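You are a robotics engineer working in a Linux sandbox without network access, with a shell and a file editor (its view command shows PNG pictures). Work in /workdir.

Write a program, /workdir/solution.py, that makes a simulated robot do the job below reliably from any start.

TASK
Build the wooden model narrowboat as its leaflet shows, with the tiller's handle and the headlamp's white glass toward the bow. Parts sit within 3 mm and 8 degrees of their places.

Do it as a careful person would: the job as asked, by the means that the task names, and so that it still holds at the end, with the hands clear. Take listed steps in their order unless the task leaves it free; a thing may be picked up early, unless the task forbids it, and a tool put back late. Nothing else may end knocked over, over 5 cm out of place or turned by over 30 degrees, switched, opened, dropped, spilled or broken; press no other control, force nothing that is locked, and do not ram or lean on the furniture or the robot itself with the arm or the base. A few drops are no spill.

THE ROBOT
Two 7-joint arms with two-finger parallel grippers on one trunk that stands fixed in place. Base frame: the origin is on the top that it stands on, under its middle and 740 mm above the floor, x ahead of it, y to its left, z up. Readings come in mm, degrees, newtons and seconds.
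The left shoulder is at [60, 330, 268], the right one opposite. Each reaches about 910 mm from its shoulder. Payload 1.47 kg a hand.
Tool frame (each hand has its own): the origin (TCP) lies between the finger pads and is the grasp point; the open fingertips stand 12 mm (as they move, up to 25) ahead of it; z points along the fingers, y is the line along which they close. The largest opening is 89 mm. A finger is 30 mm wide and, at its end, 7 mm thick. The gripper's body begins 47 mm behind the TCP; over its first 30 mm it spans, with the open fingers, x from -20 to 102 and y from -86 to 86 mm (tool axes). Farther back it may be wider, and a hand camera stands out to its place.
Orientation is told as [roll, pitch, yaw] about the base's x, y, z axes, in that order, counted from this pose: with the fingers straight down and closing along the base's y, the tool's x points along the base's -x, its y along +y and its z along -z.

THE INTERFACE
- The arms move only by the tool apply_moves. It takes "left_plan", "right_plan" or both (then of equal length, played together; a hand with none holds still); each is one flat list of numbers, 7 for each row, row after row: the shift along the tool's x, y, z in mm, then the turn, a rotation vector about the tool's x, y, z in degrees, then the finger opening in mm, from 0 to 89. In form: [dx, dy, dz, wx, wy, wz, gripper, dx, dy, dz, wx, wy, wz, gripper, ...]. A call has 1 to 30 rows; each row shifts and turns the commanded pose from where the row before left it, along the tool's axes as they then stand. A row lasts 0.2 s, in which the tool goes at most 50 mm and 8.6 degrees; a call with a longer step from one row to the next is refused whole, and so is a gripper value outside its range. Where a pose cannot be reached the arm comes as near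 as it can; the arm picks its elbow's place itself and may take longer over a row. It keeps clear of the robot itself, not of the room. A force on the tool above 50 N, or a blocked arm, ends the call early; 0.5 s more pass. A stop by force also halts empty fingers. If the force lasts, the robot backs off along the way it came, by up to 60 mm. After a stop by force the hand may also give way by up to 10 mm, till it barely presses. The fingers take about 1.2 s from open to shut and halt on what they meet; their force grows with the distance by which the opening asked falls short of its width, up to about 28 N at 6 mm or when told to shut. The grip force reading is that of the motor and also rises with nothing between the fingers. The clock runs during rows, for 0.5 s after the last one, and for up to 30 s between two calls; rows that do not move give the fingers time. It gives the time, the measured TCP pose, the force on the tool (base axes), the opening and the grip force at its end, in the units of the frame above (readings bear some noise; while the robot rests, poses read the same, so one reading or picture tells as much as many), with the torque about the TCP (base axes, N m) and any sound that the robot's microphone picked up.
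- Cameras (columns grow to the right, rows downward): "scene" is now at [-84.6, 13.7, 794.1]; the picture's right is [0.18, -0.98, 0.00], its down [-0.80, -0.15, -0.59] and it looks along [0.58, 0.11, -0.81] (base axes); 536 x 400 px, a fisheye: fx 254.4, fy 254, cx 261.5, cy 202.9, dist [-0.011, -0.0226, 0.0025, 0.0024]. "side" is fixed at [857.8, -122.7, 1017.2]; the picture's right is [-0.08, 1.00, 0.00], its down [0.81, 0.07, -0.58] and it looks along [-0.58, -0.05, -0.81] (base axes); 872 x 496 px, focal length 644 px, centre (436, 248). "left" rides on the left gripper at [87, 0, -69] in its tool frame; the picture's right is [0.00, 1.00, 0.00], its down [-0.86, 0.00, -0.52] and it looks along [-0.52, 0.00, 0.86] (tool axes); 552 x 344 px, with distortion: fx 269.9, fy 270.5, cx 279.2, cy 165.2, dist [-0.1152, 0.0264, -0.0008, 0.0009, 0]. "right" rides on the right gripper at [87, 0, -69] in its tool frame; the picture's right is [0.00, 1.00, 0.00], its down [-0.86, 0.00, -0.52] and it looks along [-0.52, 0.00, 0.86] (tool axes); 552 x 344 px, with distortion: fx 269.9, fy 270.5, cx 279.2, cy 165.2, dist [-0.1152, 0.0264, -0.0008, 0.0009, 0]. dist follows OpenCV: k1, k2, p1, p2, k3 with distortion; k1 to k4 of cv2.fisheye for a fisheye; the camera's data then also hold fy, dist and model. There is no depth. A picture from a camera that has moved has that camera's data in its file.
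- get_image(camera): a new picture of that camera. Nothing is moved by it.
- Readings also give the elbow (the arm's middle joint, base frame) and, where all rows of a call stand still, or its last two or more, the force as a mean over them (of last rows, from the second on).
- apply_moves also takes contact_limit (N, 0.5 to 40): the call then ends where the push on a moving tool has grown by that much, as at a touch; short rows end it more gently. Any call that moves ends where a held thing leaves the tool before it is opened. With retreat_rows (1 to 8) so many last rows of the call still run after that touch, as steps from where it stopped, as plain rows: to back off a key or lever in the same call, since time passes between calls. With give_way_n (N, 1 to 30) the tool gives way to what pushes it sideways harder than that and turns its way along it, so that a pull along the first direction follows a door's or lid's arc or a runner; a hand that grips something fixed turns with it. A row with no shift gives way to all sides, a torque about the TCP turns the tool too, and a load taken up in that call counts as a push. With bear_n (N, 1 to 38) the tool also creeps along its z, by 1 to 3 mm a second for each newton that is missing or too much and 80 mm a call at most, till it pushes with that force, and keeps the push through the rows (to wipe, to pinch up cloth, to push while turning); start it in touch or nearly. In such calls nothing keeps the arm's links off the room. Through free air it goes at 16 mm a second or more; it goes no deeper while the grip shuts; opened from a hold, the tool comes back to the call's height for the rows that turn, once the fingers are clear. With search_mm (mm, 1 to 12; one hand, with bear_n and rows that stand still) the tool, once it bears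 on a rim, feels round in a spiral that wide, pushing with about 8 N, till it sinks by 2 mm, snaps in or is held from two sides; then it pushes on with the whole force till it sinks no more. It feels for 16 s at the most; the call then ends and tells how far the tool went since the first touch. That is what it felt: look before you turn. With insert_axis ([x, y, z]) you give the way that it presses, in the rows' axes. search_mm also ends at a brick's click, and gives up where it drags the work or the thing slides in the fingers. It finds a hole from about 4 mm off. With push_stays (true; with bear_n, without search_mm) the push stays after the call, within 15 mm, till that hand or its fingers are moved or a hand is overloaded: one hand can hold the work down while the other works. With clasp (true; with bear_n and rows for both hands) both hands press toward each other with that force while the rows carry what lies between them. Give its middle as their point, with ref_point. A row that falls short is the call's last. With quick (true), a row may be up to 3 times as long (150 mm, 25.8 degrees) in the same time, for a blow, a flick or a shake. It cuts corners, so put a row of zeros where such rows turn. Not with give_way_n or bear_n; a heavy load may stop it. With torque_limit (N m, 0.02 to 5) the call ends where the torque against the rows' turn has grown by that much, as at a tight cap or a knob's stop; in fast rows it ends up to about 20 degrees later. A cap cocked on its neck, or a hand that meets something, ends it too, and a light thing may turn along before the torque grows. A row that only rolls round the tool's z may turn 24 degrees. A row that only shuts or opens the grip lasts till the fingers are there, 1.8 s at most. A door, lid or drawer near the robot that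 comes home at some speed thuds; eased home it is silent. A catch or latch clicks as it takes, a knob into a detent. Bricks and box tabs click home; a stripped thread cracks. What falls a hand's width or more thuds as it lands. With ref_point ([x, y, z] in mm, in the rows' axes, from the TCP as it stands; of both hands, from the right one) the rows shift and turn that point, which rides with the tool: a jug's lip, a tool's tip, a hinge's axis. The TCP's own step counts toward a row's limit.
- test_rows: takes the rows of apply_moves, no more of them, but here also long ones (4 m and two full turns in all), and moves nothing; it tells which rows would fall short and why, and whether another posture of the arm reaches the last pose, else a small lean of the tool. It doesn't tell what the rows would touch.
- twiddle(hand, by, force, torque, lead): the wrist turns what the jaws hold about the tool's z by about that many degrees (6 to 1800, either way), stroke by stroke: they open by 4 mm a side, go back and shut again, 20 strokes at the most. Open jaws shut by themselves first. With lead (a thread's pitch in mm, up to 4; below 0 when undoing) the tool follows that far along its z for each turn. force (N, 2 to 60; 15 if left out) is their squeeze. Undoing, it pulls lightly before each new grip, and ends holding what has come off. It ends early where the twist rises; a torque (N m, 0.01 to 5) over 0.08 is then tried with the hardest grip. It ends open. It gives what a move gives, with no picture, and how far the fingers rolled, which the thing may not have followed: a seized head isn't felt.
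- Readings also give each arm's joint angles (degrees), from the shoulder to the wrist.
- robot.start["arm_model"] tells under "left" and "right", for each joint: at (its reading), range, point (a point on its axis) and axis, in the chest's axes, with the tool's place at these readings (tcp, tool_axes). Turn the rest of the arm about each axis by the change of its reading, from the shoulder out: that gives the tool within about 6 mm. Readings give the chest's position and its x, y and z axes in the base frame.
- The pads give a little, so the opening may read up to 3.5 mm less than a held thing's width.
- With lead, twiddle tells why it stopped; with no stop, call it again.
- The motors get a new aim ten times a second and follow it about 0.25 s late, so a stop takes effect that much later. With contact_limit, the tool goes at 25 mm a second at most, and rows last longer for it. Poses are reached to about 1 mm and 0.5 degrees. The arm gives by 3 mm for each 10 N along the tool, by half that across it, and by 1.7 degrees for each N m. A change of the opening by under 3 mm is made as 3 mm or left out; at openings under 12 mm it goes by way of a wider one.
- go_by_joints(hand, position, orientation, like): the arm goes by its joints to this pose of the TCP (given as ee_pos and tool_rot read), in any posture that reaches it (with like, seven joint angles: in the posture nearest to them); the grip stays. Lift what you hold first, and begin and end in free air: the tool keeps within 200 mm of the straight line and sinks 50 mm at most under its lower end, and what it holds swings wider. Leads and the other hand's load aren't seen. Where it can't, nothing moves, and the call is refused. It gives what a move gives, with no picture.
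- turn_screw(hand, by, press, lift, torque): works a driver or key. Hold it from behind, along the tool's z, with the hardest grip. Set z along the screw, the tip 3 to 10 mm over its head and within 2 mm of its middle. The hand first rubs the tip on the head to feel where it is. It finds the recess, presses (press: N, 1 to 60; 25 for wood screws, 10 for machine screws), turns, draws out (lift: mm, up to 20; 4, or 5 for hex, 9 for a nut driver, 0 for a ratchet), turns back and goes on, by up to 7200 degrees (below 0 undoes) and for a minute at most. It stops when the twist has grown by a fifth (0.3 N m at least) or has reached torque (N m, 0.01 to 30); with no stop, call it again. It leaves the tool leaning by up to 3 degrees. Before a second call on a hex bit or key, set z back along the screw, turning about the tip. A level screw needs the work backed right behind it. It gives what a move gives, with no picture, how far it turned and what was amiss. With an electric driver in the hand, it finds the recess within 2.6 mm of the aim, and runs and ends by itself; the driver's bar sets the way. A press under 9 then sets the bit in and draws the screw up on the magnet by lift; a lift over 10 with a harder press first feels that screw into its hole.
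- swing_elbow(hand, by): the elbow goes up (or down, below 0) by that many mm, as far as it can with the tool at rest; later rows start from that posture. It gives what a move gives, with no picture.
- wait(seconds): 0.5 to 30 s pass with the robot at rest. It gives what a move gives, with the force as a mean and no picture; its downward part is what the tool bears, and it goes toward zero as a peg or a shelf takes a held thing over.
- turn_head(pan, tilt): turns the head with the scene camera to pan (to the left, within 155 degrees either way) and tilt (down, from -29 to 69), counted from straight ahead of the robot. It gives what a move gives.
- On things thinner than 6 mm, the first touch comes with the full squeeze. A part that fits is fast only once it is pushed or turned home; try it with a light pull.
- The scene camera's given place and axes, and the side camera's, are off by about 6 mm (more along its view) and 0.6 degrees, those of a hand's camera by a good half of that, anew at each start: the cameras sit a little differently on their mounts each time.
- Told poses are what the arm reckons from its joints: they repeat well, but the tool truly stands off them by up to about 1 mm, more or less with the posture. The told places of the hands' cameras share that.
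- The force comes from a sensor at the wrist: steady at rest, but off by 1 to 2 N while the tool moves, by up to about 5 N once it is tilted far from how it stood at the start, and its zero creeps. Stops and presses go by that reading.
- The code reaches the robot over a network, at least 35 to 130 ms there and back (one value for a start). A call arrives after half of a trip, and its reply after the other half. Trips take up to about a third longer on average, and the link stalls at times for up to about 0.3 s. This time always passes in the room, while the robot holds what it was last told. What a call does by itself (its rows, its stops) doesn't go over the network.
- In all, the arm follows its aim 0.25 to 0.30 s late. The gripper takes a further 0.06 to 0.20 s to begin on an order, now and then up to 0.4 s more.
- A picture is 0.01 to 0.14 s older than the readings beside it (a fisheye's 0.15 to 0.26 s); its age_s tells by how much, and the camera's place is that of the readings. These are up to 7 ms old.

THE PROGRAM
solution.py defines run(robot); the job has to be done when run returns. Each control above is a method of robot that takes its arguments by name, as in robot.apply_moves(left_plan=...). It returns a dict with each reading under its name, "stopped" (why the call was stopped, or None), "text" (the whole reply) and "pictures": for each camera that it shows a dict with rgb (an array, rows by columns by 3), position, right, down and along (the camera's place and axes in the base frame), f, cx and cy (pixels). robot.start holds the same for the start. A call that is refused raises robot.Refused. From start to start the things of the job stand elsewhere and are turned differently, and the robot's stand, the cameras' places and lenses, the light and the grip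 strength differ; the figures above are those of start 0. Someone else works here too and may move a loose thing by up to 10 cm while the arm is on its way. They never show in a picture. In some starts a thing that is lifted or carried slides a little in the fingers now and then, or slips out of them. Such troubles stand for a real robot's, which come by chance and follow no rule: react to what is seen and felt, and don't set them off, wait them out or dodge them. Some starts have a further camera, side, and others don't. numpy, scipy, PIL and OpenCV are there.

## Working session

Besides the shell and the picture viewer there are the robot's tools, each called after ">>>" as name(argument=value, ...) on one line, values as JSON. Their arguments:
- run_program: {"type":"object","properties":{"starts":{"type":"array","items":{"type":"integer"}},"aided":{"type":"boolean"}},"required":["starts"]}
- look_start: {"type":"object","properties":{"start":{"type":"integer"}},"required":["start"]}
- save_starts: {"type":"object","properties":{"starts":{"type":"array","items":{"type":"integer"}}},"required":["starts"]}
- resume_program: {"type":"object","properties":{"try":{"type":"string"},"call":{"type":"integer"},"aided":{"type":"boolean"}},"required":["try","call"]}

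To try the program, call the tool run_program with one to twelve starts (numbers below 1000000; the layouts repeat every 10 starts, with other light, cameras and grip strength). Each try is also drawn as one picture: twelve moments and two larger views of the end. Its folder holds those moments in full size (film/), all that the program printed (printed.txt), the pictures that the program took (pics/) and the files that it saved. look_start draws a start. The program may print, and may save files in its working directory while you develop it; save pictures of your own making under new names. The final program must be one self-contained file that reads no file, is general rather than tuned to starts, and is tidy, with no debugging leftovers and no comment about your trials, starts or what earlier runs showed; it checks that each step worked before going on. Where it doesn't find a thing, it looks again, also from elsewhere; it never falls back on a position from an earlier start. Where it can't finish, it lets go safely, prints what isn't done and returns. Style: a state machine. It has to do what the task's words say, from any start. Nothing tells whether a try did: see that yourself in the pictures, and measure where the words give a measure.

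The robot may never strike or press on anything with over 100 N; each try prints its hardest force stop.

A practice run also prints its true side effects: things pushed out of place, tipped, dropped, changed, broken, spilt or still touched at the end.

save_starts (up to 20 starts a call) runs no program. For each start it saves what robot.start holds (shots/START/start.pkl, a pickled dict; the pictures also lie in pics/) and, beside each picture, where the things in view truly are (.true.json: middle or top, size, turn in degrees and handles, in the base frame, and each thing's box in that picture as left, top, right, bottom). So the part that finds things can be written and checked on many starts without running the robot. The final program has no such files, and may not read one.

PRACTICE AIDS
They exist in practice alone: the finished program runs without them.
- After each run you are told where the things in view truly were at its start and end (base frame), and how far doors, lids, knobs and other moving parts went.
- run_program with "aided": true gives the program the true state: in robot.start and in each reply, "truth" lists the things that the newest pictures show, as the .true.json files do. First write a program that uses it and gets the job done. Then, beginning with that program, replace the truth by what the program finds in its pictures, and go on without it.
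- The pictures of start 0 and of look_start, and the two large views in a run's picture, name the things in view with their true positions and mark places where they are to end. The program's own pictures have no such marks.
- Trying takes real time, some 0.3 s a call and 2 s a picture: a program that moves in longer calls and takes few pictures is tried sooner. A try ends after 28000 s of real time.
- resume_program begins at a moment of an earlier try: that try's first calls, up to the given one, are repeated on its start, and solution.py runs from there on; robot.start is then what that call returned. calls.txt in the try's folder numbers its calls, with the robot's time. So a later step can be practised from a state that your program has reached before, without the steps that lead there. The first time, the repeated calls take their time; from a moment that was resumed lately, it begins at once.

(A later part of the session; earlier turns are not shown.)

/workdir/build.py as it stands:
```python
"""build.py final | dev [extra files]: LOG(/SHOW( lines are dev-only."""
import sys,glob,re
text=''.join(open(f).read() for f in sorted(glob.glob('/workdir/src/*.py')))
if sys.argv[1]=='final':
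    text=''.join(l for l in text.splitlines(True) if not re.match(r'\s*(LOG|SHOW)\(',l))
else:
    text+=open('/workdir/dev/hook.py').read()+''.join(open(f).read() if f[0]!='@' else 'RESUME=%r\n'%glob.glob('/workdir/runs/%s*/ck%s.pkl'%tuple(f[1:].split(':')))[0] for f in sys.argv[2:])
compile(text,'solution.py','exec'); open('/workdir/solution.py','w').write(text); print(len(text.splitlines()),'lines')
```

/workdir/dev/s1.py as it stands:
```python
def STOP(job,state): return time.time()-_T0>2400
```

```bash
cd /workdir && cat src/f_bench.py
```

```text
# ---------------------------------------------------------------- the bench

WALLS = [box((-900, -520), (-1400, 1400), (0, 1500), GREY)] + [  # nothing is known about the room beyond these
    box((-900, 1400), (side * 930, side * 1400), (0, 1500), GREY) for side in (-1, 1)]
# Places to look at from high up, on a hand's own side: x, y, the bearings to try, and the elevation.
SURVEYS = (((410, 130, (0, -30), 70), (430, 400, (0, 30, -30), 73),
            (120, 480, (180, 150, -150, 120, -120), 65), (130, 130, (180, 150, -150), 70)),
           ((470, 250, (40, 70, 10), 65), (500, 0, (-20, 0), 60), (300, 560, (90, 60, 120), 70),
            (40, 460, (-150, 180, -120), 60), (60, 170, (150, 180, 120), 55), (270, 0, (-90, -60, -120), 80)))
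# Views of the hull that tell how a camera sits: place along the hull, distance, bearing, elevation.
CALIBRATION = ((-130, 190, 0, 80), (-130, 170, -90, 50), (130, 190, 0, 45), (130, 170, 90, 60), (0, 260, 180, 65),
               (130, 210, 50, 75), (-130, 210, -50, 68), (0, 240, 90, 72), (0, 240, -90, 72))


class Bench:
    """The arms, what is known to be on the table, and the looking that keeps this knowledge fresh."""

    def __init__(self, robot):
        self.robot, readings = robot, dict(robot.start)
        self.arms = [Arm(robot, hand, readings) for hand in HANDS]
        self.cameras = {arm: Camera(robot.start["pictures"][arm.hand], arm.pose) for arm in self.arms}
        for arm, mate in zip(self.arms, self.arms[::-1]):
            arm.mate = mate
        self.active = self.arms[0]
        self.fixtures = {}
        self.loose, self.built, self.holders = [], [], []
        self.seated = set()  # the steps that are done
        self.calibrated = set()

    # -- what is where

    @property
    def hull(self):
        return self.fixtures[HULL]

    def things(self, without=None):
        return [thing for thing in [*self.fixtures.values(), *self.built, *self.loose] if thing is not without]

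    def missing(self):
        known = [thing.kind for thing in self.things()]
        return [kind for kind in PARTS if known.count(kind) < kind.count]

    def seat(self, step):
        _, x, z = STEPS[step]
        return self.hull.pose @ frame((x, 0, z))

    def in_seat(self, step, pose, leniency=1.0):
        apart, askew = difference(STEPS[step][0], pose, self.seat(step))
        return apart < 2.8 * leniency and askew < 8 * leniency

    def place_boat(self, pose):
        self.fixtures[HULL] = Thing(HULL, pose)
        self.built = [Thing(STEPS[step][0], self.seat(step)) for step in sorted(self.seated)]

    def background(self):
        """Solids that stand for the leaflet and for the other people's things behind it."""
        if LEAFLET not in self.fixtures:
            return [box((385, 900), (-420, 420), (0, 275), GREY), box((600, 1200), (-450, 450), (0, 600), GREY)]
        foot, wide = self.fixtures[LEAFLET].pose, (-214, 214)
        return moved([Solid(slab((-4, 200), wide, 0), slab((148, 200), wide, 268), GREY),
                      box((200, 700), (-330, 330), (0, 600), GREY), box((145, 700), (-900, 900), (0, 50), GREY)], foot)

    def obstacles(self, without=None):
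        """Coarse solids for planning the arms' ways."""
        solids = [thing.bounds for thing in self.things(without) if thing.kind is not LEAFLET]
        return solids + self.holders + self.background() + WALLS

    def surroundings(self, without=None):
        """Fine solids for planning where the fingers go."""
        return solids_of(self.things(without)) + self.holders + self.background() + TRUNK

    # -- taking turns

    @contextlib.contextmanager
    def planning(self):
        """Within this, each arm plans as if its mate were out of the way."""
        for arm in self.arms:
            arm.taken_as_parked = True
        try:
            yield
        finally:
            for arm in self.arms:
                arm.taken_as_parked = False

    def park(self, arm):
        if gap_between(arm.pose, arm.park_pose)[0] > 10:
            solids = self.obstacles()
            if not (arm.travel(arm.park_pose, PARK_JOINTS, solids) or arm.go(arm.park_pose, solids)):
                raise Trouble(f"the {arm.hand} arm found no way to its resting place")

    def use(self, arm):
        self.park(arm.mate)
        self.active = arm

    # -- looking

    def snap(self, arm):
        arm.rest()
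        picture = self.robot.get_image(camera=arm.hand)["pictures"][arm.hand]
        return View(picture, self.cameras[arm], arm.opening)

    def standpoints(self, arm, target, distance, bearings, elevation):
        """The ways in which an arm can look at a place: cost, bearing, pose and posture of each."""
        solids, found = self.obstacles(), []
        screens = TRUNK + (self.background() if LEAFLET in self.fixtures else [])
        with self.planning():
            for bearing in bearings:
                pose = camera_pose(np.array(target, float), distance, bearing, elevation)
                eye = carry(pose, CAMERA_PLACE)
                if cast(screens, eye, unit(target - eye)[None])[0][0] < distance - 25:
                    continue
                postures = arm.postures([pose], solids)
                if postures and (arm.margins(postures[0][1], solids, arm.outline) > (6, 16, CRUISE + 6)).all():
                    found.append((postures[0][0], bearing, pose, postures[0][1]))
        return sorted(found, key=lambda standpoint: standpoint[0])

    def look(self, arm, target, distance, bearings, elevation):
        """A list with one view of a place from the best of some bearings, or an empty one."""
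        self.use(arm)
        for _, _, pose, posture in self.standpoints(arm, target, distance, bearings, elevation):
            if arm.travel(pose, posture, self.obstacles()):
                return [self.snap(arm)]
        return []

    def circle(self, target, distance, count, first=0):
        """Yields views of a place from well different sides, with the arm that gets round it best."""
        def spread(standpoint, taken):
            apart = min((abs((standpoint[1] - other[1] + 180) % 360 - 180) for other in taken), default=110)
            return min(apart, 110) - 0.4 * standpoint[0]

        tours = []
        for arm in self.arms:
            standpoints = []
            for farther, elevation in (0, 56), (0, 72), (40, 45), (40, 60), (85, 42), (40, 85), (85, 60), (85, 85):
                if len({bearing for cost, bearing, _, _ in standpoints if cost < 90}) < 2 * count:
                    found = self.standpoints(arm, target, distance + farther, range(first, first + 360, 30), elevation)
                    standpoints += [(cost + farther / 2, *rest) for cost, *rest in found]
            taken, worth = [], 25.0 * (arm is self.active)
            while standpoints and len(taken) < count + 2:
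                best = max(range(len(standpoints)), key=lambda k: spread(standpoints[k], taken))
                worth += max(spread(standpoints[best], taken), 5) * (len(taken) < count)
                taken.append(standpoints.pop(best))
            tours.append((worth * bool(taken), arm, sorted(taken[:count], key=lambda s: s[3][6]) + taken[count:]))
        for _, arm, tour in sorted(tours, key=lambda tour: -tour[0]):
            left = count
            for _, _, pose, posture in tour:
                self.use(arm)
                if left and arm.travel(pose, posture, self.obstacles()):
                    left -= 1
                    yield self.snap(arm)
            if left < count:
                return

    def survey(self, arm, number):
        """Views of an arm's side of the table; each number of survey looks from other places."""
        views = []
        for x, y, bearings, elevation in SURVEYS[number % 2]:
            x, y, veer = np.array([x, y, 0]) + arm.random.uniform(-50, 50, 3) * (number > 1)
            views += self.look(arm, np.array([x, arm.side * y, 0]), 430, arm.side * np.add(bearings, veer), elevation)
        return views

    def find_fixtures(self, kinds, views):
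        for kind in kinds:
            thing = self.fixtures.get(kind) or find_fixture(kind, views, self.things())
            if thing:
                self.fixtures[kind] = thing

    def track_boat(self, views, level, screens=(), reaches=(7, 4.5, 3, 2, 1.5, 1.5)):
        """Fits the boat to some views, by what carries the seats on that level. False if they show it gone."""
        steps = [step for step in self.seated if not STEPS[step][0].small and (
            level < ROOF_TOP or STEPS[step][0] is ROOF)]
        guide = Shape(seated_solids(steps) + hull_solids() * (level < ROOF_TOP), 3, 10)
        screens = [*screens, *solids_of(thing for thing in self.built if thing.kind.small)]
        pose = self.hull.pose
        fit = refine(guide, flat(*pose[:2, 3], yaw_of(pose)), views,
                     stiffness((2, 2, 0.7), (0.2, 0.2, 0.6)), screens, reaches, start=pose)
        LOG("boat", fit.support, fit.points, fit.pose)
        SHOW("boat", views[-1], [(guide, fit.pose)], screens)
        if fit.support > 0.45:
            self.place_boat(fit.pose)
        return fit.support > 0.45 or fit.points < 25

    def find_boat(self, views):
        """Finds the boat anew, with what is built on it."""
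        boat = Kind("boat", Shape(HULL.shape.solids + seated_solids(self.seated), 4, 3000), ())
        thing = find_fixture(boat, views, [thing for thing in self.fixtures.values() if thing.kind is not HULL])
        if thing:
            self.place_boat(thing.pose)
        return bool(thing)

    def calibrate(self, arm):
        """Finds how a hand's camera sits on its mount, from several views of the hull."""
        views = []
        for x, distance, bearing, elevation in CALIBRATION:
            if len(views) < 5:
                bearings = arm.side * bearing + np.array([0, 25, -25])
                views += self.look(arm, carry(self.hull.pose, (x, 0, DECK)), distance, bearings, elevation)
        if len(views) < 3:
            raise Trouble(f"the {arm.hand} camera got too few views of the hull")
        level = flat(*self.hull.pose[:2, 3], yaw_of(self.hull.pose))
        fit = refine(HULL.shape, level, views, stiffness((8, 8, 0.3), (0.1, 0.1, 2)),
                     reaches=(14, 11, 9, 7, 5, 3, 2, 1.5, 1.5), calibrate=True)
        LOG("calibration", len(views), fit.support)
        if fit.support < 0.5:
            self.cameras[arm].offset = np.eye(4)
            del self.fixtures[HULL]
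            raise Trouble(f"the {arm.hand} camera's views of the hull do not agree")
        self.place_boat(fit.pose)
        self.calibrated.add(arm)

    def examine(self, thing, views, level=None):
        """The pose of a thing near where it is believed, or None. With a level, the boat is fitted there as well."""
        shape, screens = thing.kind.shape, solids_of(self.things(thing))
        if not views:
            return None
        if level is not None:
            self.track_boat(views, level, thing.solids)
        belief = stiffness(1.5, 3) + depth_belief(views[0], thing.centre, 0.3) * (len(views) == 1)
        pose = refine(shape, thing.pose, views, belief, screens, (6, 4, 2.5, 1.5, 1.5)).pose
        merit = merit_of(shape, pose, views, screens)
        LOG("examine", thing.kind, len(views), merit, difference(thing.kind, pose, thing.pose))
        SHOW("examine", views[-1], [(shape, pose)], screens)
        return pose if merit > 0.4 else None

    def astray(self):
        """Looks along the boat. Returns the steps whose fitting is not seen in its seat, each with that fitting."""
        doubtful = [step for step in sorted(self.seated) if STEPS[step][0].small]
        for x, distance, first in ((-105, 230, 0), (90, 230, 0), (-105, 190, 15), (90, 190, 15)):
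            near = [step for step in doubtful if (STEPS[step][1] < 0) == (x < 0)]
            views = list(self.circle(carry(self.hull.pose, (x, 0, ROOF_LEVEL)), distance, 3, first)) if near else []
            if views and self.track_boat(views, DECK):
                for step, thing in zip(sorted(self.seated), self.built):
                    pose = self.examine(thing, seeing(views, thing.kind, thing.pose)) if step in near else None
                    if pose is not None and self.in_seat(step, pose, 1.25):
                        doubtful.remove(step)
        return [(step, thing) for step, thing in zip(sorted(self.seated), self.built) if step in doubtful]

    def inspect(self, spot, first=0):
        """Looks closely at a place and notes the missing small part that lies there, if one does."""
        kinds, views = [kind for kind in self.missing() if kind.small], []
        for view in self.circle(spot, 175, 3, first):
            views.append(view)
            remainder = Remainder(view, self.things())
            if len(views) == 1 and all(remainder.denies(kind, spot) for kind in kinds):
                return []
        found = discover(kinds, views, self.things(), spot)[:1] if views else []
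        LOG("inspect", spot, len(views), found)
        self.loose += [thing for thing in found if thing.merit > 0.4]
        return found

    def take_stock(self, views, visits=14):
        """Notes the missing parts that some views from afar show, going close to each small one."""
        self.find_fixtures(FIXTURES, views)
        for thing in discover([kind for kind in self.missing() if not kind.small], views, self.things()):
            self.loose.append(thing)
            if thing.kind is ROOF and not self.holders:
                self.holders = moved([block(170, 62, 0, REST_HEIGHT, PINE)], flat(*thing.centre[:2], yaw_of(thing.pose)))
        visited = []
        while len(visited) < visits:
            remainders = [Remainder(view, self.things()) for view in views]
            spots = [(fit - (kind is CHIMNEY) - (spot[0] > 570), spot) for kind in self.missing() if kind.small
                     for fit, _, _, spot in sightings(kind, remainders)
                     if all(np.linalg.norm(spot - other) > 25 for other in visited)]
            if not spots:
                break
            here = self.active.pose[:3, 3]
            visited.append(max(spots, key=lambda pair: pair[0] - np.linalg.norm(pair[1] - here) / 1500)[1])
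            self.inspect(visited[-1])
```

```bash
cd /workdir && cat src/g_grasp.py; python build.py dev dev/s1.py; cat dev/lg2.sh
```

```text
# ---------------------------------------------------------------- planning how to move a part

PAD_SETBACK = 1.4  # the pads end this far behind the fingertips
STAND_OFF, LIFT, HOVER = 55.0, 45.0, 14.0
REGRASP = 15.0  # the cost of taking a part once more
SLACK = 4.0  # room between each finger and a part that is let go


@dataclasses.dataclass(eq=False)
class Hold:
    """A way to hold a part."""
    flaw: float
    pinch: Pinch
    tool: np.ndarray  # the tool's pose in the part's frame


@dataclasses.dataclass(eq=False)
class Stop:
    """One end of a plan: where the part is, and how the arm works there."""
    cost: float
    pose: np.ndarray
    opening: float
    way: np.ndarray  # the direction in which the open fingers get clear of the part
    posture: np.ndarray = None


@dataclasses.dataclass(eq=False)
class Plan:
    """How one arm takes a part and where it sets it down."""
    cost: float
    arm: Arm
    hold: Hold
    take: Stop
    leave: Stop

    @property
    def inserted(self):
        """Whether the part goes onto the boat, and not only to a handier place on the table."""
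        return self.leave.pose[2, 3] > DECK - 5

    def tool(self, stop):
        return stop.pose @ self.hold.tool


def finger_places(pinch, axes, floors):
    """Yields how poorly and where the tool, turned to `axes` in the part's frame, can grip a pinch.

    After the best place come others, to either side of it and less deep, for where room is short.
    `floors` lists the planes, as upward direction and level, that the fingertips have to stay above.
    """
    least, most = np.array(pinch.least, float), np.array(pinch.most, float)
    middle, sides = (least + most) / 2, most - least > 1
    patch = np.stack(np.meshgrid(*map(np.linspace, least, most, np.where(sides, 27 // sides.sum() ** 2 + 2, 1))), -1)
    patch = (patch.reshape(-1, 3) - middle) @ axes
    tips = np.mgrid[-16:16.1:1, 0:1, -14:22:0.5].reshape(3, -1).T
    behind = tips[:, None, 2] - PAD_SETBACK - patch[:, 2]
    inside = np.minimum(PAD_HALF_WIDTH - abs(tips[:, None, 0] - patch[:, 0]), np.minimum(behind, PAD_LENGTH - behind))
    covered = np.clip(inside / 3, 0, 1).mean(1)
    span = covered ** (1 / sides.sum()) * np.linalg.norm(most - least)
    half = np.array([PAD_HALF_WIDTH, pinch.width / 2 + 7, 0])
    heights = np.array([(middle + tips @ axes.T) @ up - abs(up @ axes) @ half - level for up, level in floors])
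    flaws = 160 / (span + 1e-6) + 10 * (1 - covered) + 0.4 * (np.clip(4.5 - heights, 0, None) ** 2).sum(0)
    flaws[(heights.min(0) < 1) | (span < 3)] = np.inf
    flaws += 0.1 * abs(tips[:, 0]) + 0.05 * tips[:, 2]
    aside, _, deeper = (tips - tips[flaws.argmin()]).T
    for penalty, allowed in ((0, True), (14, aside >= 5), (14, aside <= -5), (14, deeper <= -10)):
        costs = np.where(allowed, flaws + penalty, np.inf)
        if costs.min() < flaws.min() + 30:
            yield costs.min(), frame(middle + axes @ (tips[costs.argmin()] - Z * tip_reach(pinch.width)), axes)


def floor_under(kind, pose):
    """The plane that a part rests on, in its own frame: upward direction and level."""
    sunk = pose[2, 2] > 0.99 and pose[2, 3] > BOARD_HEIGHT - 3
    return pose[2, :3], 0.0 if sunk else (kind.shape.corners @ pose[2, :3]).min()


def holds(pinches, floors):
    """Yields the ways to hold a part that goes from one floor to another."""
    (up, _), (later_up, _) = floors
    for pinch in pinches:
        if max(abs(pinch.axis @ up), abs(pinch.axis @ later_up)) < 0.45:
            for side, lean in itertools.product((1, -1), range(-75, 76, 15)):
                ahead = carry(turn(pinch.axis * lean), unit(pinch.axis * (up @ pinch.axis) - up))
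                if ahead @ later_up < 0.03:
                    axes = np.c_[np.cross(side * pinch.axis, ahead), side * pinch.axis, ahead]
                    for flaw, tool in finger_places(pinch, axes, floors):
                        yield Hold(5 * pinch.flaw + flaw, pinch, tool)


def rough_pinches(kind, pose):
    """Pinches from all round, square to its faces or not: good enough to bring a part into the open."""
    shape, up = kind.shape, pose[2, :3]
    half = abs(up) * np.ptp(shape.corners @ up) / 2
    for heading in range(0, 180, 15):
        axis, across = (carry(turn(Z * heading), [X, Y]) @ pose[:3, :3])
        points = shape.skin - shape.centre
        reach = points[abs(points @ across) < PAD_HALF_WIDTH + 2] @ axis
        middle = shape.centre + axis * (reach.min() + reach.max()) / 2
        if np.ptp(reach) < WIDEST - 10:
            yield Pinch(axis, np.ptp(reach), middle - half, middle + half, 8, rough=True)


def unhandiness(tool):
    """A cost for how far a tool leans, and for how flat its camera looks at what it holds."""
    elevation = 90 - angle_between(tool[:3, :3] @ CAMERA_PLACE, Z)
    if elevation < 4 and tool[2, 3] > DECK:
        return np.inf
    return (angle_between(tool[:3, 2], -Z) / 17) ** 2 + 0.6 * max(0, 37 - elevation)


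def crowding(tools, opening, solids, wanted=6.0):
    """A cost for how little room the hand has in some poses, floors aside; infinite where it would touch."""
    blades, body = hand_points(round(opening))
    hand, spare, tight = np.vstack([blades, body]), np.repeat([0, 3], [len(blades), len(body)]), []
    for tool in tools:
        points = carry(tool, hand)
        gaps = points[:, 2] - spare
        if gaps.min() < 0.5 or (gaps := clearance(solids, points, 9) - spare).min() < 0.5:
            return np.inf
        tight.append(points[gaps < wanted])
    tight = np.vstack(tight)
    return 1.5 * max(0, wanted - clearance(solids, tight + 3.5 * Z, 9).min()) ** 1.5 if len(tight) else 0.0


def along(tool, way, distances):
    return [frame(way * distance) @ tool for distance in distances]


def cheapest(choices):
    return min(filter(None, choices), key=lambda choice: choice.cost, default=None)


class Site:
    """Poses of a part, all with the same side up, any of which will do as one end of a plan."""

    def __init__(self, shape, poses, judge):
        self.poses, self.stops = poses, {}
        solids = functools.cache(lambda k: moved(shape.solids, poses[k]))
        self.judge = functools.cache(lambda k, hold: judge(poses[k], solids(k), hold))


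class Planner:
    """Finds the handiest way to bring a loose part to its seat, or else to where that is possible."""

    def __init__(self, bench, thing, seat, barred):
        self.bench, self.kind, self.barred = bench, thing.kind, barred
        self.pose = rested(thing.kind, thing.pose)
        self.solids, self.coarse = bench.surroundings(thing), bench.obstacles(thing)
        self.seat = self.target([seat @ spin for spin in self.kind.turns])
        # A square peg also goes in askew, and its part can then be taken again from above.
        self.askew = [self.target([seat @ spin]) for spin in QUARTERS[1:] if self.kind in (TILLER, LAMP)]
        self.reseating = functools.cache(lambda site: self.best(self.source(site.poses[0]), self.seat, patience=1))
        self.known_holds = {}

    def taking(self, pose, own, hold):
        """The Stop for taking the part, whose solids are `own`, and the tool poses that it needs; or None."""
        tool, width = pose @ hold.tool, hold.pinch.width
        path = along(tool, -tool[:3, 2], (0, 18, 36, STAND_OFF))
        for spare, penalty in ((7.5, 0), (4, 6)):
            opening = min(width + 2 * spare, WIDEST)
            cost = penalty + crowding(path, opening, self.solids + own, min(spare, 6))
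            if cost < np.inf and (cost := cost + crowding(along(tool, Z, (0, 15, 30)), width, self.solids, 4)) < np.inf:
                return Stop(cost, pose, opening, -tool[:3, 2]), [path[-1], tool, raised(tool, LIFT)]
        return None

    def leaving(self, pose, own, hold):
        """The same for setting the part down."""
        tool, opening = pose @ hold.tool, hold.pinch.width + 2 * SLACK
        cost = crowding(along(tool, Z, (0, 12, 25)), hold.pinch.width, self.solids)
        for way in (unit(Z - tool[:3, 2]), -tool[:3, 2], Z) if cost < np.inf else ():
            path = along(tool, way, (0, 10, 22, 36, STAND_OFF))
            stop = Stop(cost + crowding(path, opening, self.solids + own, 3.5), pose, opening, way)
            if stop.cost < np.inf:
                return stop, [raised(tool, LIFT), tool, path[-1]]
        return None

    def alike(self, pose):
        """The pose, and the others that an upright round part cannot be told from."""
        upright = self.kind.folds == ROUND and abs(pose[2, 2]) > 0.9999
        return [pose @ spin for spin in self.kind.turns] if upright else [pose]

    def source(self, pose, rough=False):
        return Site(self.kind.shape, [pose] if rough else self.alike(pose), self.taking)

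    def target(self, poses):
        return Site(self.kind.shape, poses, self.leaving)

    def stops(self, arm, site, hold, most, postures):
        """Yields stops at up to so many poses of a site, the likeliest first, in up to so many postures each."""
        tools, tries = np.array(site.poses) @ hold.tool, most + 8
        for k in np.argsort(arm.strains(tools)) if len(tools) > 2 else range(len(tools)):
            barred = any(who is arm and max(gap_between(tools[k], other)) < 8 for who, other in self.barred)
            if most and tries and not barred and site.judge(k, hold):
                stop, path = site.judge(k, hold)
                found = arm.postures(path, self.coarse, stop.opening)[:postures]
                most, tries = most - bool(found), tries - 1
                for cost, posture in found:
                    yield dataclasses.replace(stop, cost=stop.cost + 0.25 * cost, posture=posture)

    def options(self, source, target, pinches):
        """The holds for going from one site to another, each with its least cost, cheapest first."""
        start, end = source.poses[0], target.poses[0]
        floors = floor_under(self.kind, start), floor_under(self.kind, end)
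        key = len(pinches), tuple(np.hstack([*floors[0], *floors[1]]).round(2))
        if key not in self.known_holds:
            self.known_holds[key] = list(holds(pinches, floors))
        options = [(hold.flaw + unhandiness(start @ hold.tool) + unhandiness(end @ hold.tool), hold)
                   for hold in self.known_holds[key]]
        return sorted((option for option in options if option[0] < np.inf), key=lambda option: option[0])

    def best(self, source, target, pinches=None, patience=4):
        """The best plan from one site to another, or None."""
        plans = []
        for least, hold in self.options(source, target, pinches or self.kind.pinches):
            if len(plans) >= patience or any(plan.cost < least + 10 for plan in plans):
                break
            for arm in self.bench.arms:
                key = arm, hold
                for site in source, target:
                    if key not in site.stops and all(end.stops.get(key, True) for end in (source, target)):
                        site.stops[key] = cheapest(self.stops(arm, site, hold, 2, 1))
                take, leave = source.stops.get(key), target.stops.get(key)
                if take and leave:
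                    cost = least + take.cost + leave.cost + 2 * (arm is not self.bench.active)
                    plans.append(Plan(cost, arm, hold, take, leave))
        return cheapest(plans)

    def onto_boat(self, pose, patience):
        """The best plan from a pose to the seat, or failing that askew into it; or None."""
        source = self.source(pose)
        plan = self.best(source, self.seat, patience=patience)
        if plan or pose[2, 2] > 0.99:
            return plan
        return cheapest(dataclasses.replace(plan, cost=plan.cost + REGRASP + self.reseating(site).cost)
                        for site in self.askew
                        if self.reseating(site) and (plan := self.best(source, site, patience=patience)))

    def clearings(self):
        """Open places on the table, the roomiest and handiest first."""
        spots = np.mgrid[120:481:15, -315:316:15, 8:9].reshape(3, -1).T.astype(float)
        room = np.minimum(clearance(self.coarse + TRUNK, spots, 150, -np.inf),
                          clearance(self.bench.background(), spots + 70 * Z, 150, -np.inf))
        columns = np.min([np.linalg.norm(spots - arm.column[0], axis=1) for arm in self.bench.arms], axis=0)
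        distance = np.linalg.norm(spots - self.pose[:3, 3], axis=1)
        worth = np.minimum(room, 110) + 0.4 * np.minimum(columns, 290) - 0.03 * distance
        worth[room < self.kind.shape.radius + 14] = -np.inf
        for _ in range(4):
            if worth.max() > -np.inf:
                spot = spots[worth.argmax()]
                yield spot * [1, 1, 0]
                worth[np.linalg.norm(spots - spot, axis=1) < 110] = -np.inf

    def shifts(self):
        """Yields ways to put the part down elsewhere: its site now, the pinches, and the side that it comes to."""
        kind, sides = self.kind, [Thing(self.kind, rest).pose for rest in self.kind.stands]
        tilts = [min(angle_between(carry(spin, side[2, :3]), self.pose[2, :3]) for spin in kind.turns)
                 for side in sides]
        same = kind.grounded(self.pose) if min(tilts) < 1 else sides[np.argmin(tilts)]
        source = self.source(self.pose)
        yield source, kind.pinches, same
        yield from ((source, kind.pinches, side) for side, tilt in zip(sides, tilts) if tilt > min(tilts))
        yield self.source(self.pose, rough=True), list(rough_pinches(kind, self.pose)), same

    def detour(self):
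        """A plan that brings the part to where it can be seated from, or at least into the open; or None."""
        fallback = None
        for source, pinches, side in self.shifts():
            side = frame(-carry(side, self.kind.shape.centre) * [1, 1, 0]) @ side
            for spot in self.clearings():
                poses = [flat(*spot[:2], heading) @ side for heading in range(0, 360, 30)]
                plan = self.best(source, self.target(poses), pinches, 1)
                if not plan:
                    continue
                fallback = fallback or dataclasses.replace(plan, cost=np.inf)
                sequels = [(sequel.cost, pose) for pose in poses if (sequel := self.onto_boat(pose, 1))]
                for more in (12, 60) if sequels else ():
                    least = min(cost for cost, _ in sequels)
                    handy = self.target([pose for cost, pose in sequels if cost < least + more])
                    if plan := self.best(source, handy, pinches):
                        return dataclasses.replace(plan, cost=plan.cost + REGRASP + least)
        return fallback

    def shorten(self, plan):
        """Chooses the plan's ends so that the part is carried a short way. Returns whether there is a way."""
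        arm, hold = plan.arm, plan.hold
        sites = (self.source(plan.take.pose, hold.pinch.rough),
                 self.target([plan.leave.pose @ spin for spin in self.kind.turns[:ROUND if plan.inserted else 1]]))
        ends = [[stop, *self.stops(arm, site, hold, 10, 3)] for stop, site in zip((plan.take, plan.leave), sites)]

        def effort(pair):
            return pair[0].cost + pair[1].cost + 0.1 * Router.SWEEP @ abs(pair[0].posture - pair[1].posture)

        plan.take, plan.leave = min(itertools.product(*ends), key=effort)
        lifted = arm.chain.solve(raised(plan.tool(plan.take), LIFT), plan.take.posture, rounds=8)[0][0]
        hand = hand_outline(hold.pinch.width, carry(inverse(hold.tool), self.kind.shape.edge[::4]))
        return Router(arm, lifted, plan.leave.posture, self.coarse, hand).route(200) is not None

    def plan(self):
        with self.bench.planning():
            for _ in range(4):
                plan = self.onto_boat(self.pose, 4)
                if not plan or plan.cost > 130:
                    plan = cheapest([plan, self.detour()])
                if not plan or self.shorten(plan):
                    return plan
                self.barred.append((plan.arm, plan.tool(plan.leave)))
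                for site in self.seat, *self.askew:
                    site.stops.clear()
        return None
2441 lines
#!/bin/bash
# short log: plans, troubles, searches, inserts
grep -E "plan |TROUBLE|stock|inspect|searched|pushed|descended|no route|REFUSED|touched|examine .* 3 |slid|== (FINISH|REVIEW)|Traceback|Error" /workdir/runs/$1*/log.txt | grep -v -E "${2:-NOTHING}" | sed 's/^ *//; s/; the commanded pose.*//; s/\(\.[0-9]\)[0-9]\b/\1/g' | cut -c1-${W:-135}
```

>>> run_program(starts=[60,64,65,66], aided=true)

```text
start 60: the program ran to its end; ended at 1167 s after 705 calls; force stops 0; side effects: none; picture: runs/021_start60/film.png
truly, at the start (base frame, mm): model hull middle [210.0, -70.0, 26.0], turned -77.0 degrees; red cabin middle [381.0, 282.0, 21.0], turned 128.0 degrees; blue cabin middle [366.0, 375.0, 17.0], turned -8.0 degrees; green cabin middle [193.0, 228.0, 21.0], turned 97.0 degrees; cabin roof middle [368.0, -77.0, 21.0], turned -82.0 degrees; model chimney middle [424.0, -538.0, 7.0], turned 30.0 degrees; model water can middle [137.0, -500.0, 10.0], turned 63.0 degrees; mushroom vent middle [375.0, -241.0, 12.0], turned -156.0 degrees; mushroom vent middle [515.0, -353.0, 12.0], turned 147.0 degrees; model life ring middle [177.0, -457.0, 5.0], turned 163.0 degrees; model tiller middle [381.0, -346.0, 6.0], turned 152.0 degrees; bow board middle [257.0, -500.0, 32.0], turned -91.0 degrees; model headlamp middle [171.0, -315.0, 18.0], turned -96.0 degrees; model boat leaflet middle [535.0, -63.0, 133.0], turned -91.0 degrees; roof rest middle [368.0, -77.0, 6.0], turned -82.0 degrees; peg board middle [294.0, -423.0, 8.0], turned -91.0 degrees
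truly, at the end (base frame, mm): model hull middle [210.0, -71.0, 26.0], turned -77.0 degrees; red cabin middle [187.0, 31.0, 63.0], turned 103.0 degrees; blue cabin middle [201.0, -28.0, 59.0], turned -77.0 degrees; green cabin middle [220.0, -112.0, 63.0], turned 103.0 degrees; cabin roof middle [207.0, -53.0, 85.0], turned -77.0 degrees; model chimney middle [182.0, 52.0, 98.0], turned -25.0 degrees; model water can middle [194.0, 1.0, 93.0], turned -8.0 degrees; mushroom vent middle [203.0, -38.0, 88.0], turned -103.0 degrees; mushroom vent middle [230.0, -152.0, 88.0], turned -130.0 degrees; model life ring middle [213.0, -80.0, 89.0], turned -125.0 degrees; model tiller middle [175.0, 86.0, 63.0], turned -77.0 degrees; bow board middle [238.0, -193.0, 58.0], turned 103.0 degrees; model headlamp middle [247.0, -230.0, 51.0], turned -78.0 degrees
Setback in INSERT: the life ring does not go in
The narrowboat is built.

start 64: the program ran to its end; ended at 1224 s after 739 calls; force stops 0; side effects: none; picture: runs/021_start64/film.png
truly, at the start (base frame, mm): model hull middle [256.0, 29.0, 26.0], turned -90.0 degrees; red cabin middle [481.0, 340.0, 21.0], turned 77.0 degrees; blue cabin middle [283.0, 466.0, 17.0], turned 102.0 degrees; green cabin middle [253.0, 339.0, 21.0], turned 158.0 degrees; cabin roof middle [389.0, 68.0, 21.0], turned -86.0 degrees; model chimney middle [99.0, -64.0, 7.0], turned 63.0 degrees; model water can middle [408.0, -383.0, 10.0], turned -41.0 degrees; mushroom vent middle [135.0, -9.0, 12.0], turned -157.0 degrees; mushroom vent middle [387.0, -144.0, 12.0], turned 20.0 degrees; model life ring middle [310.0, -328.0, 5.0], turned 50.0 degrees; model tiller middle [460.0, -235.0, 6.0], turned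 176.0 degrees; bow board middle [162.0, -416.0, 32.0], turned -104.0 degrees; model headlamp middle [382.0, -215.0, 18.0], turned -153.0 degrees; model boat leaflet middle [547.0, 44.0, 133.0], turned -90.0 degrees; roof rest middle [389.0, 68.0, 6.0], turned -86.0 degrees; peg board middle [214.0, -348.0, 8.0], turned -104.0 degrees
truly, at the end (base frame, mm): model hull middle [256.0, 29.0, 26.0], turned -90.0 degrees; red cabin middle [257.0, 134.0, 63.0], turned 90.0 degrees; blue cabin middle [257.0, 73.0, 59.0], turned 90.0 degrees; green cabin middle [256.0, -13.0, 63.0], turned 90.0 degrees; cabin roof middle [256.0, 48.0, 85.0], turned -90.0 degrees; model chimney middle [257.0, 156.0, 98.0], turned -172.0 degrees; model water can middle [256.0, 104.0, 93.0], turned -93.0 degrees; mushroom vent middle [256.0, 63.0, 88.0], turned -142.0 degrees; mushroom vent middle [256.0, -54.0, 88.0], turned 13.0 degrees; model life ring middle [256.0, 20.0, 89.0], turned 68.0 degrees; model tiller middle [257.0, 191.0, 63.0], turned -91.0 degrees; bow board middle [255.0, -96.0, 58.0], turned -90.0 degrees; model headlamp middle [256.0, -133.0, 51.0], turned -90.0 degrees
The narrowboat is built.

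start 65: the program ran to its end; ended at 1417 s after 849 calls; force stops 0; side effects: none; picture: runs/021_start65/film.png
truly, at the start (base frame, mm): model hull middle [245.0, 113.0, 26.0], turned -93.0 degrees; red cabin middle [405.0, 516.0, 21.0], turned 45.0 degrees; blue cabin middle [354.0, 367.0, 17.0], turned -3.0 degrees; green cabin middle [204.0, 464.0, 21.0], turned -147.0 degrees; cabin roof middle [379.0, 137.0, 21.0], turned -87.0 degrees; model chimney middle [438.0, -181.0, 7.0], turned -54.0 degrees; model water can middle [84.0, -128.0, 10.0], turned 81.0 degrees; mushroom vent middle [24.0, 81.0, 12.0], turned -145.0 degrees; mushroom vent middle [497.0, -288.0, 12.0], turned 9.0 degrees; model life ring middle [241.0, -182.0, 21.0], turned -177.0 degrees; model tiller middle [522.0, -153.0, 6.0], turned 47.0 degrees; bow board middle [255.0, -303.0, 32.0], turned -90.0 degrees; model headlamp middle [384.0, -52.0, 18.0], turned -93.0 degrees; model boat leaflet middle [528.0, 140.0, 133.0], turned -89.0 degrees; peg board middle [290.0, -225.0, 8.0], turned -90.0 degrees; roof rest middle [379.0, 137.0, 6.0], turned -87.0 degrees
truly, at the end (base frame, mm): model hull middle [246.0, 116.0, 26.0], turned -93.0 degrees; red cabin middle [252.0, 220.0, 63.0], turned 87.0 degrees; blue cabin middle [249.0, 159.0, 59.0], turned -93.0 degrees; green cabin middle [244.0, 74.0, 63.0], turned 87.0 degrees; cabin roof middle [328.0, 127.0, 16.0], turned -93.0 degrees; model chimney middle [492.0, -270.0, 7.0], turned -61.0 degrees; model water can middle [84.0, -128.0, 10.0], turned 81.0 degrees; mushroom vent middle [24.0, 81.0, 12.0], turned -145.0 degrees; mushroom vent middle [497.0, -288.0, 12.0], turned 6.0 degrees; model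 life ring middle [241.0, -182.0, 21.0], turned -177.0 degrees; model tiller middle [255.0, 277.0, 63.0], turned -93.0 degrees; bow board middle [120.0, 45.0, 4.0], turned -40.0 degrees; model headlamp middle [237.0, -46.0, 51.0], turned -93.0 degrees
Setback in CARRY: the left arm was stopped on its way: stopped (left hand): the held thing left the tool; the commanded pose is now the measured one
Setback in CARRY: the left arm was stopped on its way: stopped (left hand): the held thing left the tool; the commanded pose is now the measured one
Setback in CARRY: the left arm was stopped on its way: stopped (left hand): the held thing left the tool; the commanded pose is now the measured one
Setback in ALIGN: a move of the left hand ended early: stopped in row 6 (left hand): the held thing left the tool; the commanded pose is now the measured one
Setback in PLAN: there is no way to take the roof
Setback in PLAN: there is no way to take the roof
Setback in PLAN: there is no way to take the roof
Setback in PLAN: there is no way to take the roof
Setback in PLAN: there is no way to take the roof
Setback in PLAN: there is no way to take the roof
Setback in PLAN: there is no way to take the roof
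Setback in PLAN: there is no way to take the roof
Setback in RELEASE: a move of the right hand ended early: fell short
Setback in CARRY: the left arm was stopped on its way: stopped (left hand): the held thing left the tool; the commanded pose is now the measured one
Not done: roof, chimney, water can, life ring, vent, vent, bow board

start 66: the program ran to its end; ended at 1010 s after 600 calls; force stops 0; side effects: none; picture: runs/021_start66/film.png
truly, at the start (base frame, mm): model hull middle [255.0, -70.0, 26.0], turned -90.0 degrees; red cabin middle [124.0, 88.0, 21.0], turned -46.0 degrees; blue cabin middle [224.0, 403.0, 17.0], turned -101.0 degrees; green cabin middle [275.0, 256.0, 21.0], turned -36.0 degrees; cabin roof middle [369.0, -33.0, 21.0], turned -92.0 degrees; model chimney middle [411.0, -426.0, 7.0], turned 66.0 degrees; model water can middle [523.0, -311.0, 10.0], turned -152.0 degrees; mushroom vent middle [477.0, -459.0, 12.0], turned -146.0 degrees; mushroom vent middle [45.0, -476.0, 12.0], turned 81.0 degrees; model life ring middle [367.0, -444.0, 15.0], turned 85.0 degrees; model tiller middle [403.0, -288.0, 6.0], turned 81.0 degrees; bow board middle [255.0, -503.0, 32.0], turned -90.0 degrees; model headlamp middle [172.0, -461.0, 18.0], turned -152.0 degrees; model boat leaflet middle [531.0, -22.0, 133.0], turned -90.0 degrees; peg board middle [290.0, -425.0, 8.0], turned -90.0 degrees; roof rest middle [369.0, -33.0, 6.0], turned -92.0 degrees
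truly, at the end (base frame, mm): model hull middle [255.0, -70.0, 26.0], turned -90.0 degrees; red cabin middle [255.0, 35.0, 63.0], turned -90.0 degrees; blue cabin middle [255.0, -26.0, 59.0], turned 90.0 degrees; green cabin middle [255.0, -112.0, 63.0], turned -90.0 degrees; cabin roof middle [254.0, -51.0, 85.0], turned -90.0 degrees; model chimney middle [254.0, 57.0, 98.0], turned -49.0 degrees; model water can middle [254.0, 4.0, 93.0], turned -39.0 degrees; mushroom vent middle [255.0, -36.0, 88.0], turned -81.0 degrees; mushroom vent middle [255.0, -153.0, 88.0], turned -167.0 degrees; model life ring middle [254.0, -79.0, 89.0], turned -145.0 degrees; model tiller middle [255.0, 91.0, 63.0], turned -90.0 degrees; bow board middle [255.0, -195.0, 58.0], turned 90.0 degrees; model headlamp middle [255.0, -233.0, 51.0], turned -90.0 degrees
The narrowboat is built.
```

```bash
cd /workdir; W=170 dev/lg2.sh 021_start65 'inspect|descended|pushed'; grep -n -E "true-held|held |TROUBLE|== " runs/021_start65/log.txt | sed -n '1,400p' | grep -n -A60 "PLAN roof" | head -120 | cut -c1-190
```

```text
245 c209 stock 15 missing ()
247 c209 plan red cabin@[405.8 516.3 20.3]t0m0.9 left 34.5 seat 56 15.0 15.0
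263 c228 TROUBLE the left arm was stopped on its way: stopped (left hand): the held thing left the tool
278 c238 stock (red cabin@[411.8 434.5 20.8]t0m0.8) missing ()
279 c238 plan red cabin@[411.8 434.5 20.8]t0m0.8 left 21.6 seat 56 15.0 15.0
308 c267 plan blue cabin@[353.6 367.2 16.5]t0m0.9 left 20.6 seat 56 0.0 0.0
342 c295 plan green cabin@[203.6 463.4 20.1]t1m0.9 left 38.5 seat 56 15.0 14.8
355 c309 TROUBLE the left arm was stopped on its way: stopped (left hand): the held thing left the tool
372 c319 stock (green cabin@[205.0 464.3 20.8]t1m0.9) missing ()
373 c319 plan green cabin@[205.0 464.3 20.8]t1m0.9 left 35.5 seat 56 15.0 14.8
393 c330 stock (green cabin@[219.6 380.4 21.0]t0m0.9) missing ()
395 c330 plan green cabin@[219.6 380.4 21.0]t0m0.9 left 43.6 seat 56 15.0 14.8
430 c362 plan roof@[379.5 138.1 20.6]t0m0.7 left 25.5 seat 58 0.0 0.1
441 c375 TROUBLE the left arm was stopped on its way: stopped (left hand): the held thing left the tool
453 c384 stock (roof@[379.6 137.9 20.4]t0m0.8) missing ()
454 c384 plan roof@[379.6 137.9 20.4]t0m0.8 left 21.6 seat 58 0.0 0.1
470 c400 TROUBLE a move of the left hand ended early: stopped in row 6 (left hand): the held thing left the tool
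481 c409 stock (roof@[326.8 128.2 20.0]t1m0.5) missing ()
481 c409 TROUBLE there is no way to take the roof
490 c415 stock (roof@[327.4 128.4 20.2]t0m0.5) missing ()
491 c415 TROUBLE there is no way to take the roof
499 c421 stock (roof@[327.4 128.4 20.3]t0m0.5) missing ()
500 c421 TROUBLE there is no way to take the roof
510 c427 stock (roof@[327.3 128.5 20.4]t0m0.5) missing ()
511 c427 TROUBLE there is no way to take the roof
521 c433 stock (roof@[327.5 128.2 20.4]t0m0.5) missing ()
522 c433 TROUBLE there is no way to take the roof
531 c439 stock (roof@[327.5 128.4 20.3]t0m0.5) missing ()
531 c439 TROUBLE there is no way to take the roof
540 c445 stock (roof@[327.5 128.2 20.3]t0m0.5) missing ()
540 c445 TROUBLE there is no way to take the roof
549 c451 stock (roof@[327.4 128.2 20.3]t0m0.5) missing ()
550 c451 TROUBLE there is no way to take the roof
560 c457 stock (tiller@[521.7 -152.8 7.1]t90m0.7) missing ()
563 c457 plan tiller@[521.7 -152.8 7.1]t90m0.7 left 106.7 seat 12 0.0 90.1
616 c488 searched [-6.6 -0.8 1.8] [-2.8 -5.6 3.7]
663 c525 stock (tiller@[266.2 287.1 63.7]t0m0.6) missing ()
664 c525 plan tiller@[266.2 287.1 63.7]t0m0.6 right 11.2 seat 12 0.0 0.2
692 c551 TROUBLE a move of the right hand ended early: fell short
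720 c575 stock (tiller@[254.6 277.0 63.0]t0m0.4) missing ()
721 c575 plan headlamp@[384.0 -52.9 19.1]t0m0.8 right 21.9 seat 15.8 0.0 0.1
748 c602 plan bow board@[255.9 -302.8 31.9]t0m0.7 left 39.8 seat 51.4 0.0 0.1
770 c624 TROUBLE the left arm was stopped on its way: stopped (left hand): the held thing left the tool
793 c643 stock (bow board@[469.1 -131.3 4.8]t88m0.7) missing ()
797 c643 plan bow board@[469.1 -131.3 4.8]t88m0.7 left inf detour 51.4 0.0 0.0
830 c667 plan bow board@[120.9 45.0 3.3]t88m0.0 left inf detour 51.4 0.0 0.0
856 c686 plan bow board@[120.4 44.7 4.1]t88m0.0 left inf detour 51.4 0.0 0.0
876 c706 plan bow board@[120.8 44.8 3.5]t88m0.0 left inf detour 51.4 0.0 0.0
896 c725 plan bow board@[120.4 45.2 3.3]t88m0.0 left inf detour 51.4 0.0 0.0
916 c745 plan bow board@[120.9 44.9 3.4]t88m0.0 left inf detour 51.4 0.0 0.0
934 c765 plan bow board@[120.6 44.7 3.8]t87m0.0 left inf detour 51.4 0.0 0.0
953 c784 plan bow board@[120.4 45.1 3.4]t88m0.0 left inf detour 51.4 0.0 0.0
974 c804 plan bow board@[120.7 44.8 3.6]t88m0.0 left inf detour 51.4 0.0 0.0
991 c824 == REVIEW bow board t=1374
1001 c834 examine tiller 3 0.6 (0.9 2.1)
1011 c844 examine headlamp 3 0.7 (0.9 5.3)
1011 c844 == FINISH bow board t=1406
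79:176:  429 c362 == PLAN roof t=621
80-178:  430 c362 == APPROACH roof t=621
81-179:  433 c366 == GRASP roof t=628
82-185:  440 c374 == CARRY roof t=638
83-186:  441 c375   stopped go_by_joints stopped (left hand): the held thing left the tool; the commanded pose is now the measured one
84-187:  441 c375 TROUBLE the left arm was stopped on its way: stopped (left hand): the held thing left the tool; the commanded pose is now the measured one
85-188:  441 c375 == RECOVER roof t=639
86-189:  443 c378 == CHOOSE roof t=644
87-190:  443 c378 == SEARCH roof t=644
88-192:  453 c384 == CHOOSE roof t=655
89:193:  453 c384 == PLAN roof t=655
90-195:  454 c384 == APPROACH roof t=655
91-196:  456 c386 == GRASP roof t=661
92-202:  463 c394 == CARRY roof t=671
93-203:  465 c396 == ALIGN roof t=673
94-204:  468 c399   true-held [0.26 0.26 0.18] tool [0.27 0.24 -0.18] tilt 0 0.24 yaw -93.00 -93.30
95-205:  468 c399 held 0.70 [0.04 0.14 -0.01] [0.20 0.09 -0.05]
96-207:  470 c400   stopped apply_moves stopped in row 6 (left hand): the held thing left the tool; the commanded pose is now the measured one
97-208:  470 c400 TROUBLE a move of the left hand ended early: stopped in row 6 (left hand): the held thing left the tool; the commanded pose is now the measured one
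98-209:  470 c400 == RECOVER roof t=678
99-210:  472 c403 == CHOOSE roof t=684
100-211:  472 c403 == SEARCH roof t=684
101-213:  481 c409 == CHOOSE roof t=693
102:214:  481 c409 == PLAN roof t=693
103-215:  481 c409 TROUBLE there is no way to take the roof
104-216:  481 c409 == RECOVER roof t=693
105-217:  481 c409 == CHOOSE roof t=693
106-218:  481 c409 == SEARCH roof t=693
107-220:  490 c415 == CHOOSE roof t=705
108:221:  490 c415 == PLAN roof t=705
109-222:  491 c415 TROUBLE there is no way to take the roof
110-223:  491 c415 == RECOVER roof t=705
111-224:  491 c415 == CHOOSE roof t=705
112-225:  491 c415 == SEARCH roof t=705
113-227:  499 c421 == CHOOSE roof t=717
114:228:  500 c421 == PLAN roof t=717
115-229:  500 c421 TROUBLE there is no way to take the roof
116-230:  500 c421 == RECOVER roof t=717
117-231:  500 c421 == CHOOSE roof t=717
118-232:  500 c421 == SEARCH roof t=717
119-234:  510 c427 == CHOOSE roof t=730
120:235:  510 c427 == PLAN roof t=730
121-236:  511 c427 TROUBLE there is no way to take the roof
122-237:  511 c427 == RECOVER roof t=730
123-238:  511 c427 == CHOOSE roof t=730
124-239:  511 c427 == SEARCH roof t=730
125-241:  521 c433 == CHOOSE roof t=742
126:242:  521 c433 == PLAN roof t=742
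127-243:  522 c433 TROUBLE there is no way to take the roof
128-244:  522 c433 == RECOVER roof t=742
129-245:  522 c433 == CHOOSE roof t=742
130-246:  522 c433 == SEARCH roof t=742
131-248:  531 c439 == CHOOSE roof t=754
132:249:  531 c439 == PLAN roof t=754
133-250:  531 c439 TROUBLE there is no way to take the roof
134-251:  531 c439 == RECOVER roof t=754
135-252:  531 c439 == CHOOSE roof t=754
136-253:  531 c439 == SEARCH roof t=754
137-255:  540 c445 == CHOOSE roof t=766
138:256:  540 c445 == PLAN roof t=766
139-257:  540 c445 TROUBLE there is no way to take the roof
140-258:  540 c445 == RECOVER roof t=766
141-259:  540 c445 == CHOOSE roof t=766
142-260:  540 c445 == SEARCH roof t=766
143-262:  549 c451 == CHOOSE roof t=777
144:263:  550 c451 == PLAN roof t=777
145-264:  550 c451 TROUBLE there is no way to take the roof
146-265:  550 c451 == RECOVER roof t=777
147-266:  550 c451 == CHOOSE roof t=777
148-267:  550 c451 == SEARCH tiller t=777
149-269:  560 c457 == CHOOSE tiller t=789
150-270:  560 c457 == PLAN tiller t=789
151-272:  563 c457 == APPROACH tiller t=789
152-273:  569 c462 == GRASP tiller t=803
153-279:  575 c470 == CARRY tiller t=812
154-280:  586 c477 == ALIGN tiller t=825
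155-281:  587 c479   true-held [-1.25 -6.05 -3.65] tool [-3.65 0.92 6.11] tilt 2 0.26 yaw -3.00 -3.10
156-282:  587 c479 held 0.26 [0.77 0.38 0.81] [0.18 0.26 -0.09]
157-286:  591 c483   true-held [-0.77 -4.78 -3.82] tool [-3.82 0.52 4.81] tilt 2 0.09 yaw -3.00 -2.82
158-287:  591 c483 held 0.28 [0.82 0.46 0.86] [0.13 0.53 0.12]
159-291:  592 c483 == INSERT tiller t=830
160-301:  620 c491 == RELEASE tiller t=857
161-302:  622 c493 == CHECK tiller t=860
162-305:  624 c495 == CHOOSE tiller t=861
163-306:  624 c495 == SEARCH tiller t=861
164-309:  663 c525 == CHOOSE tiller t=917
165-310:  663 c525 == PLAN tiller t=917
166-312:  664 c525 == APPROACH tiller t=917
167-313:  669 c529 == GRASP tiller t=930
168-319:  677 c537 == CARRY tiller t=940
169-320:  680 c539 == ALIGN tiller t=943
170-321:  681 c541   true-held [0.02 0.37 -0.67] tool [0.37 0.00 0.67] tilt 0 0.35 yaw -92.00 -92.70
171-322:  681 c541 held 0.33 [-0.00 0.31 -0.01] [-0.11 -0.10 -0.07]
172-326:  685 c545   true-held [-0.78 0.38 -0.99] tool [0.35 -0.80 0.99] tilt 0 0.27 yaw -92.00 -92.63
173-327:  685 c545 held 0.32 [-0.03 0.31 -0.07] [0.13 -0.32 -0.20]
174-331:  685 c545 == INSERT tiller t=949
175-335:  691 c549 == RELEASE tiller t=956
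176-336:  692 c551 TROUBLE a move of the right hand ended early: fell short
177-337:  692 c551 == RECOVER tiller t=959
178-338:  692 c551 == CHOOSE tiller t=959
179-339:  692 c551 == SEARCH tiller t=959
180-342:  720 c575 == CHOOSE tiller t=999
181-343:  720 c575 == CHOOSE tiller t=999
182-344:  720 c575 == PLAN headlamp t=999
183-346:  721 c575 == APPROACH headlamp t=999
184-347:  724 c578 == GRASP headlamp t=1007
185-353:  730 c586 == CARRY headlamp t=1016
186-354:  732 c588 == ALIGN headlamp t=1019
187-355:  733 c590   true-held [0.27 1.37 -1.13] tool [1.38 0.20 1.13] tilt 1 0.80 yaw -93.00 -92.80
188-356:  733 c590 held 0.64 [-0.03 0.41 -0.04] [-0.17 -0.24 0.05]
189-360:  737 c594   true-held [-0.42 0.88 -1.60] tool [0.83 -0.46 1.62] tilt 1 0.07 yaw -93.00 -92.85
190-361:  737 c594 held 0.67 [0.02 0.40 -0.00] [-0.23 0.02 0.05]
191-365:  738 c594 == INSERT headlamp t=1024
192-371:  743 c598 == RELEASE headlamp t=1031
193-372:  744 c600 == CHECK headlamp t=1034
194-378:  746 c602 == CHOOSE headlamp t=1035
195-379:  746 c602 == CHOOSE headlamp t=1035
196-380:  746 c602 == PLAN bow board t=1035
197-382:  748 c602 == APPROACH bow board t=1035
198-383:  761 c615 == GRASP bow board t=1064
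```

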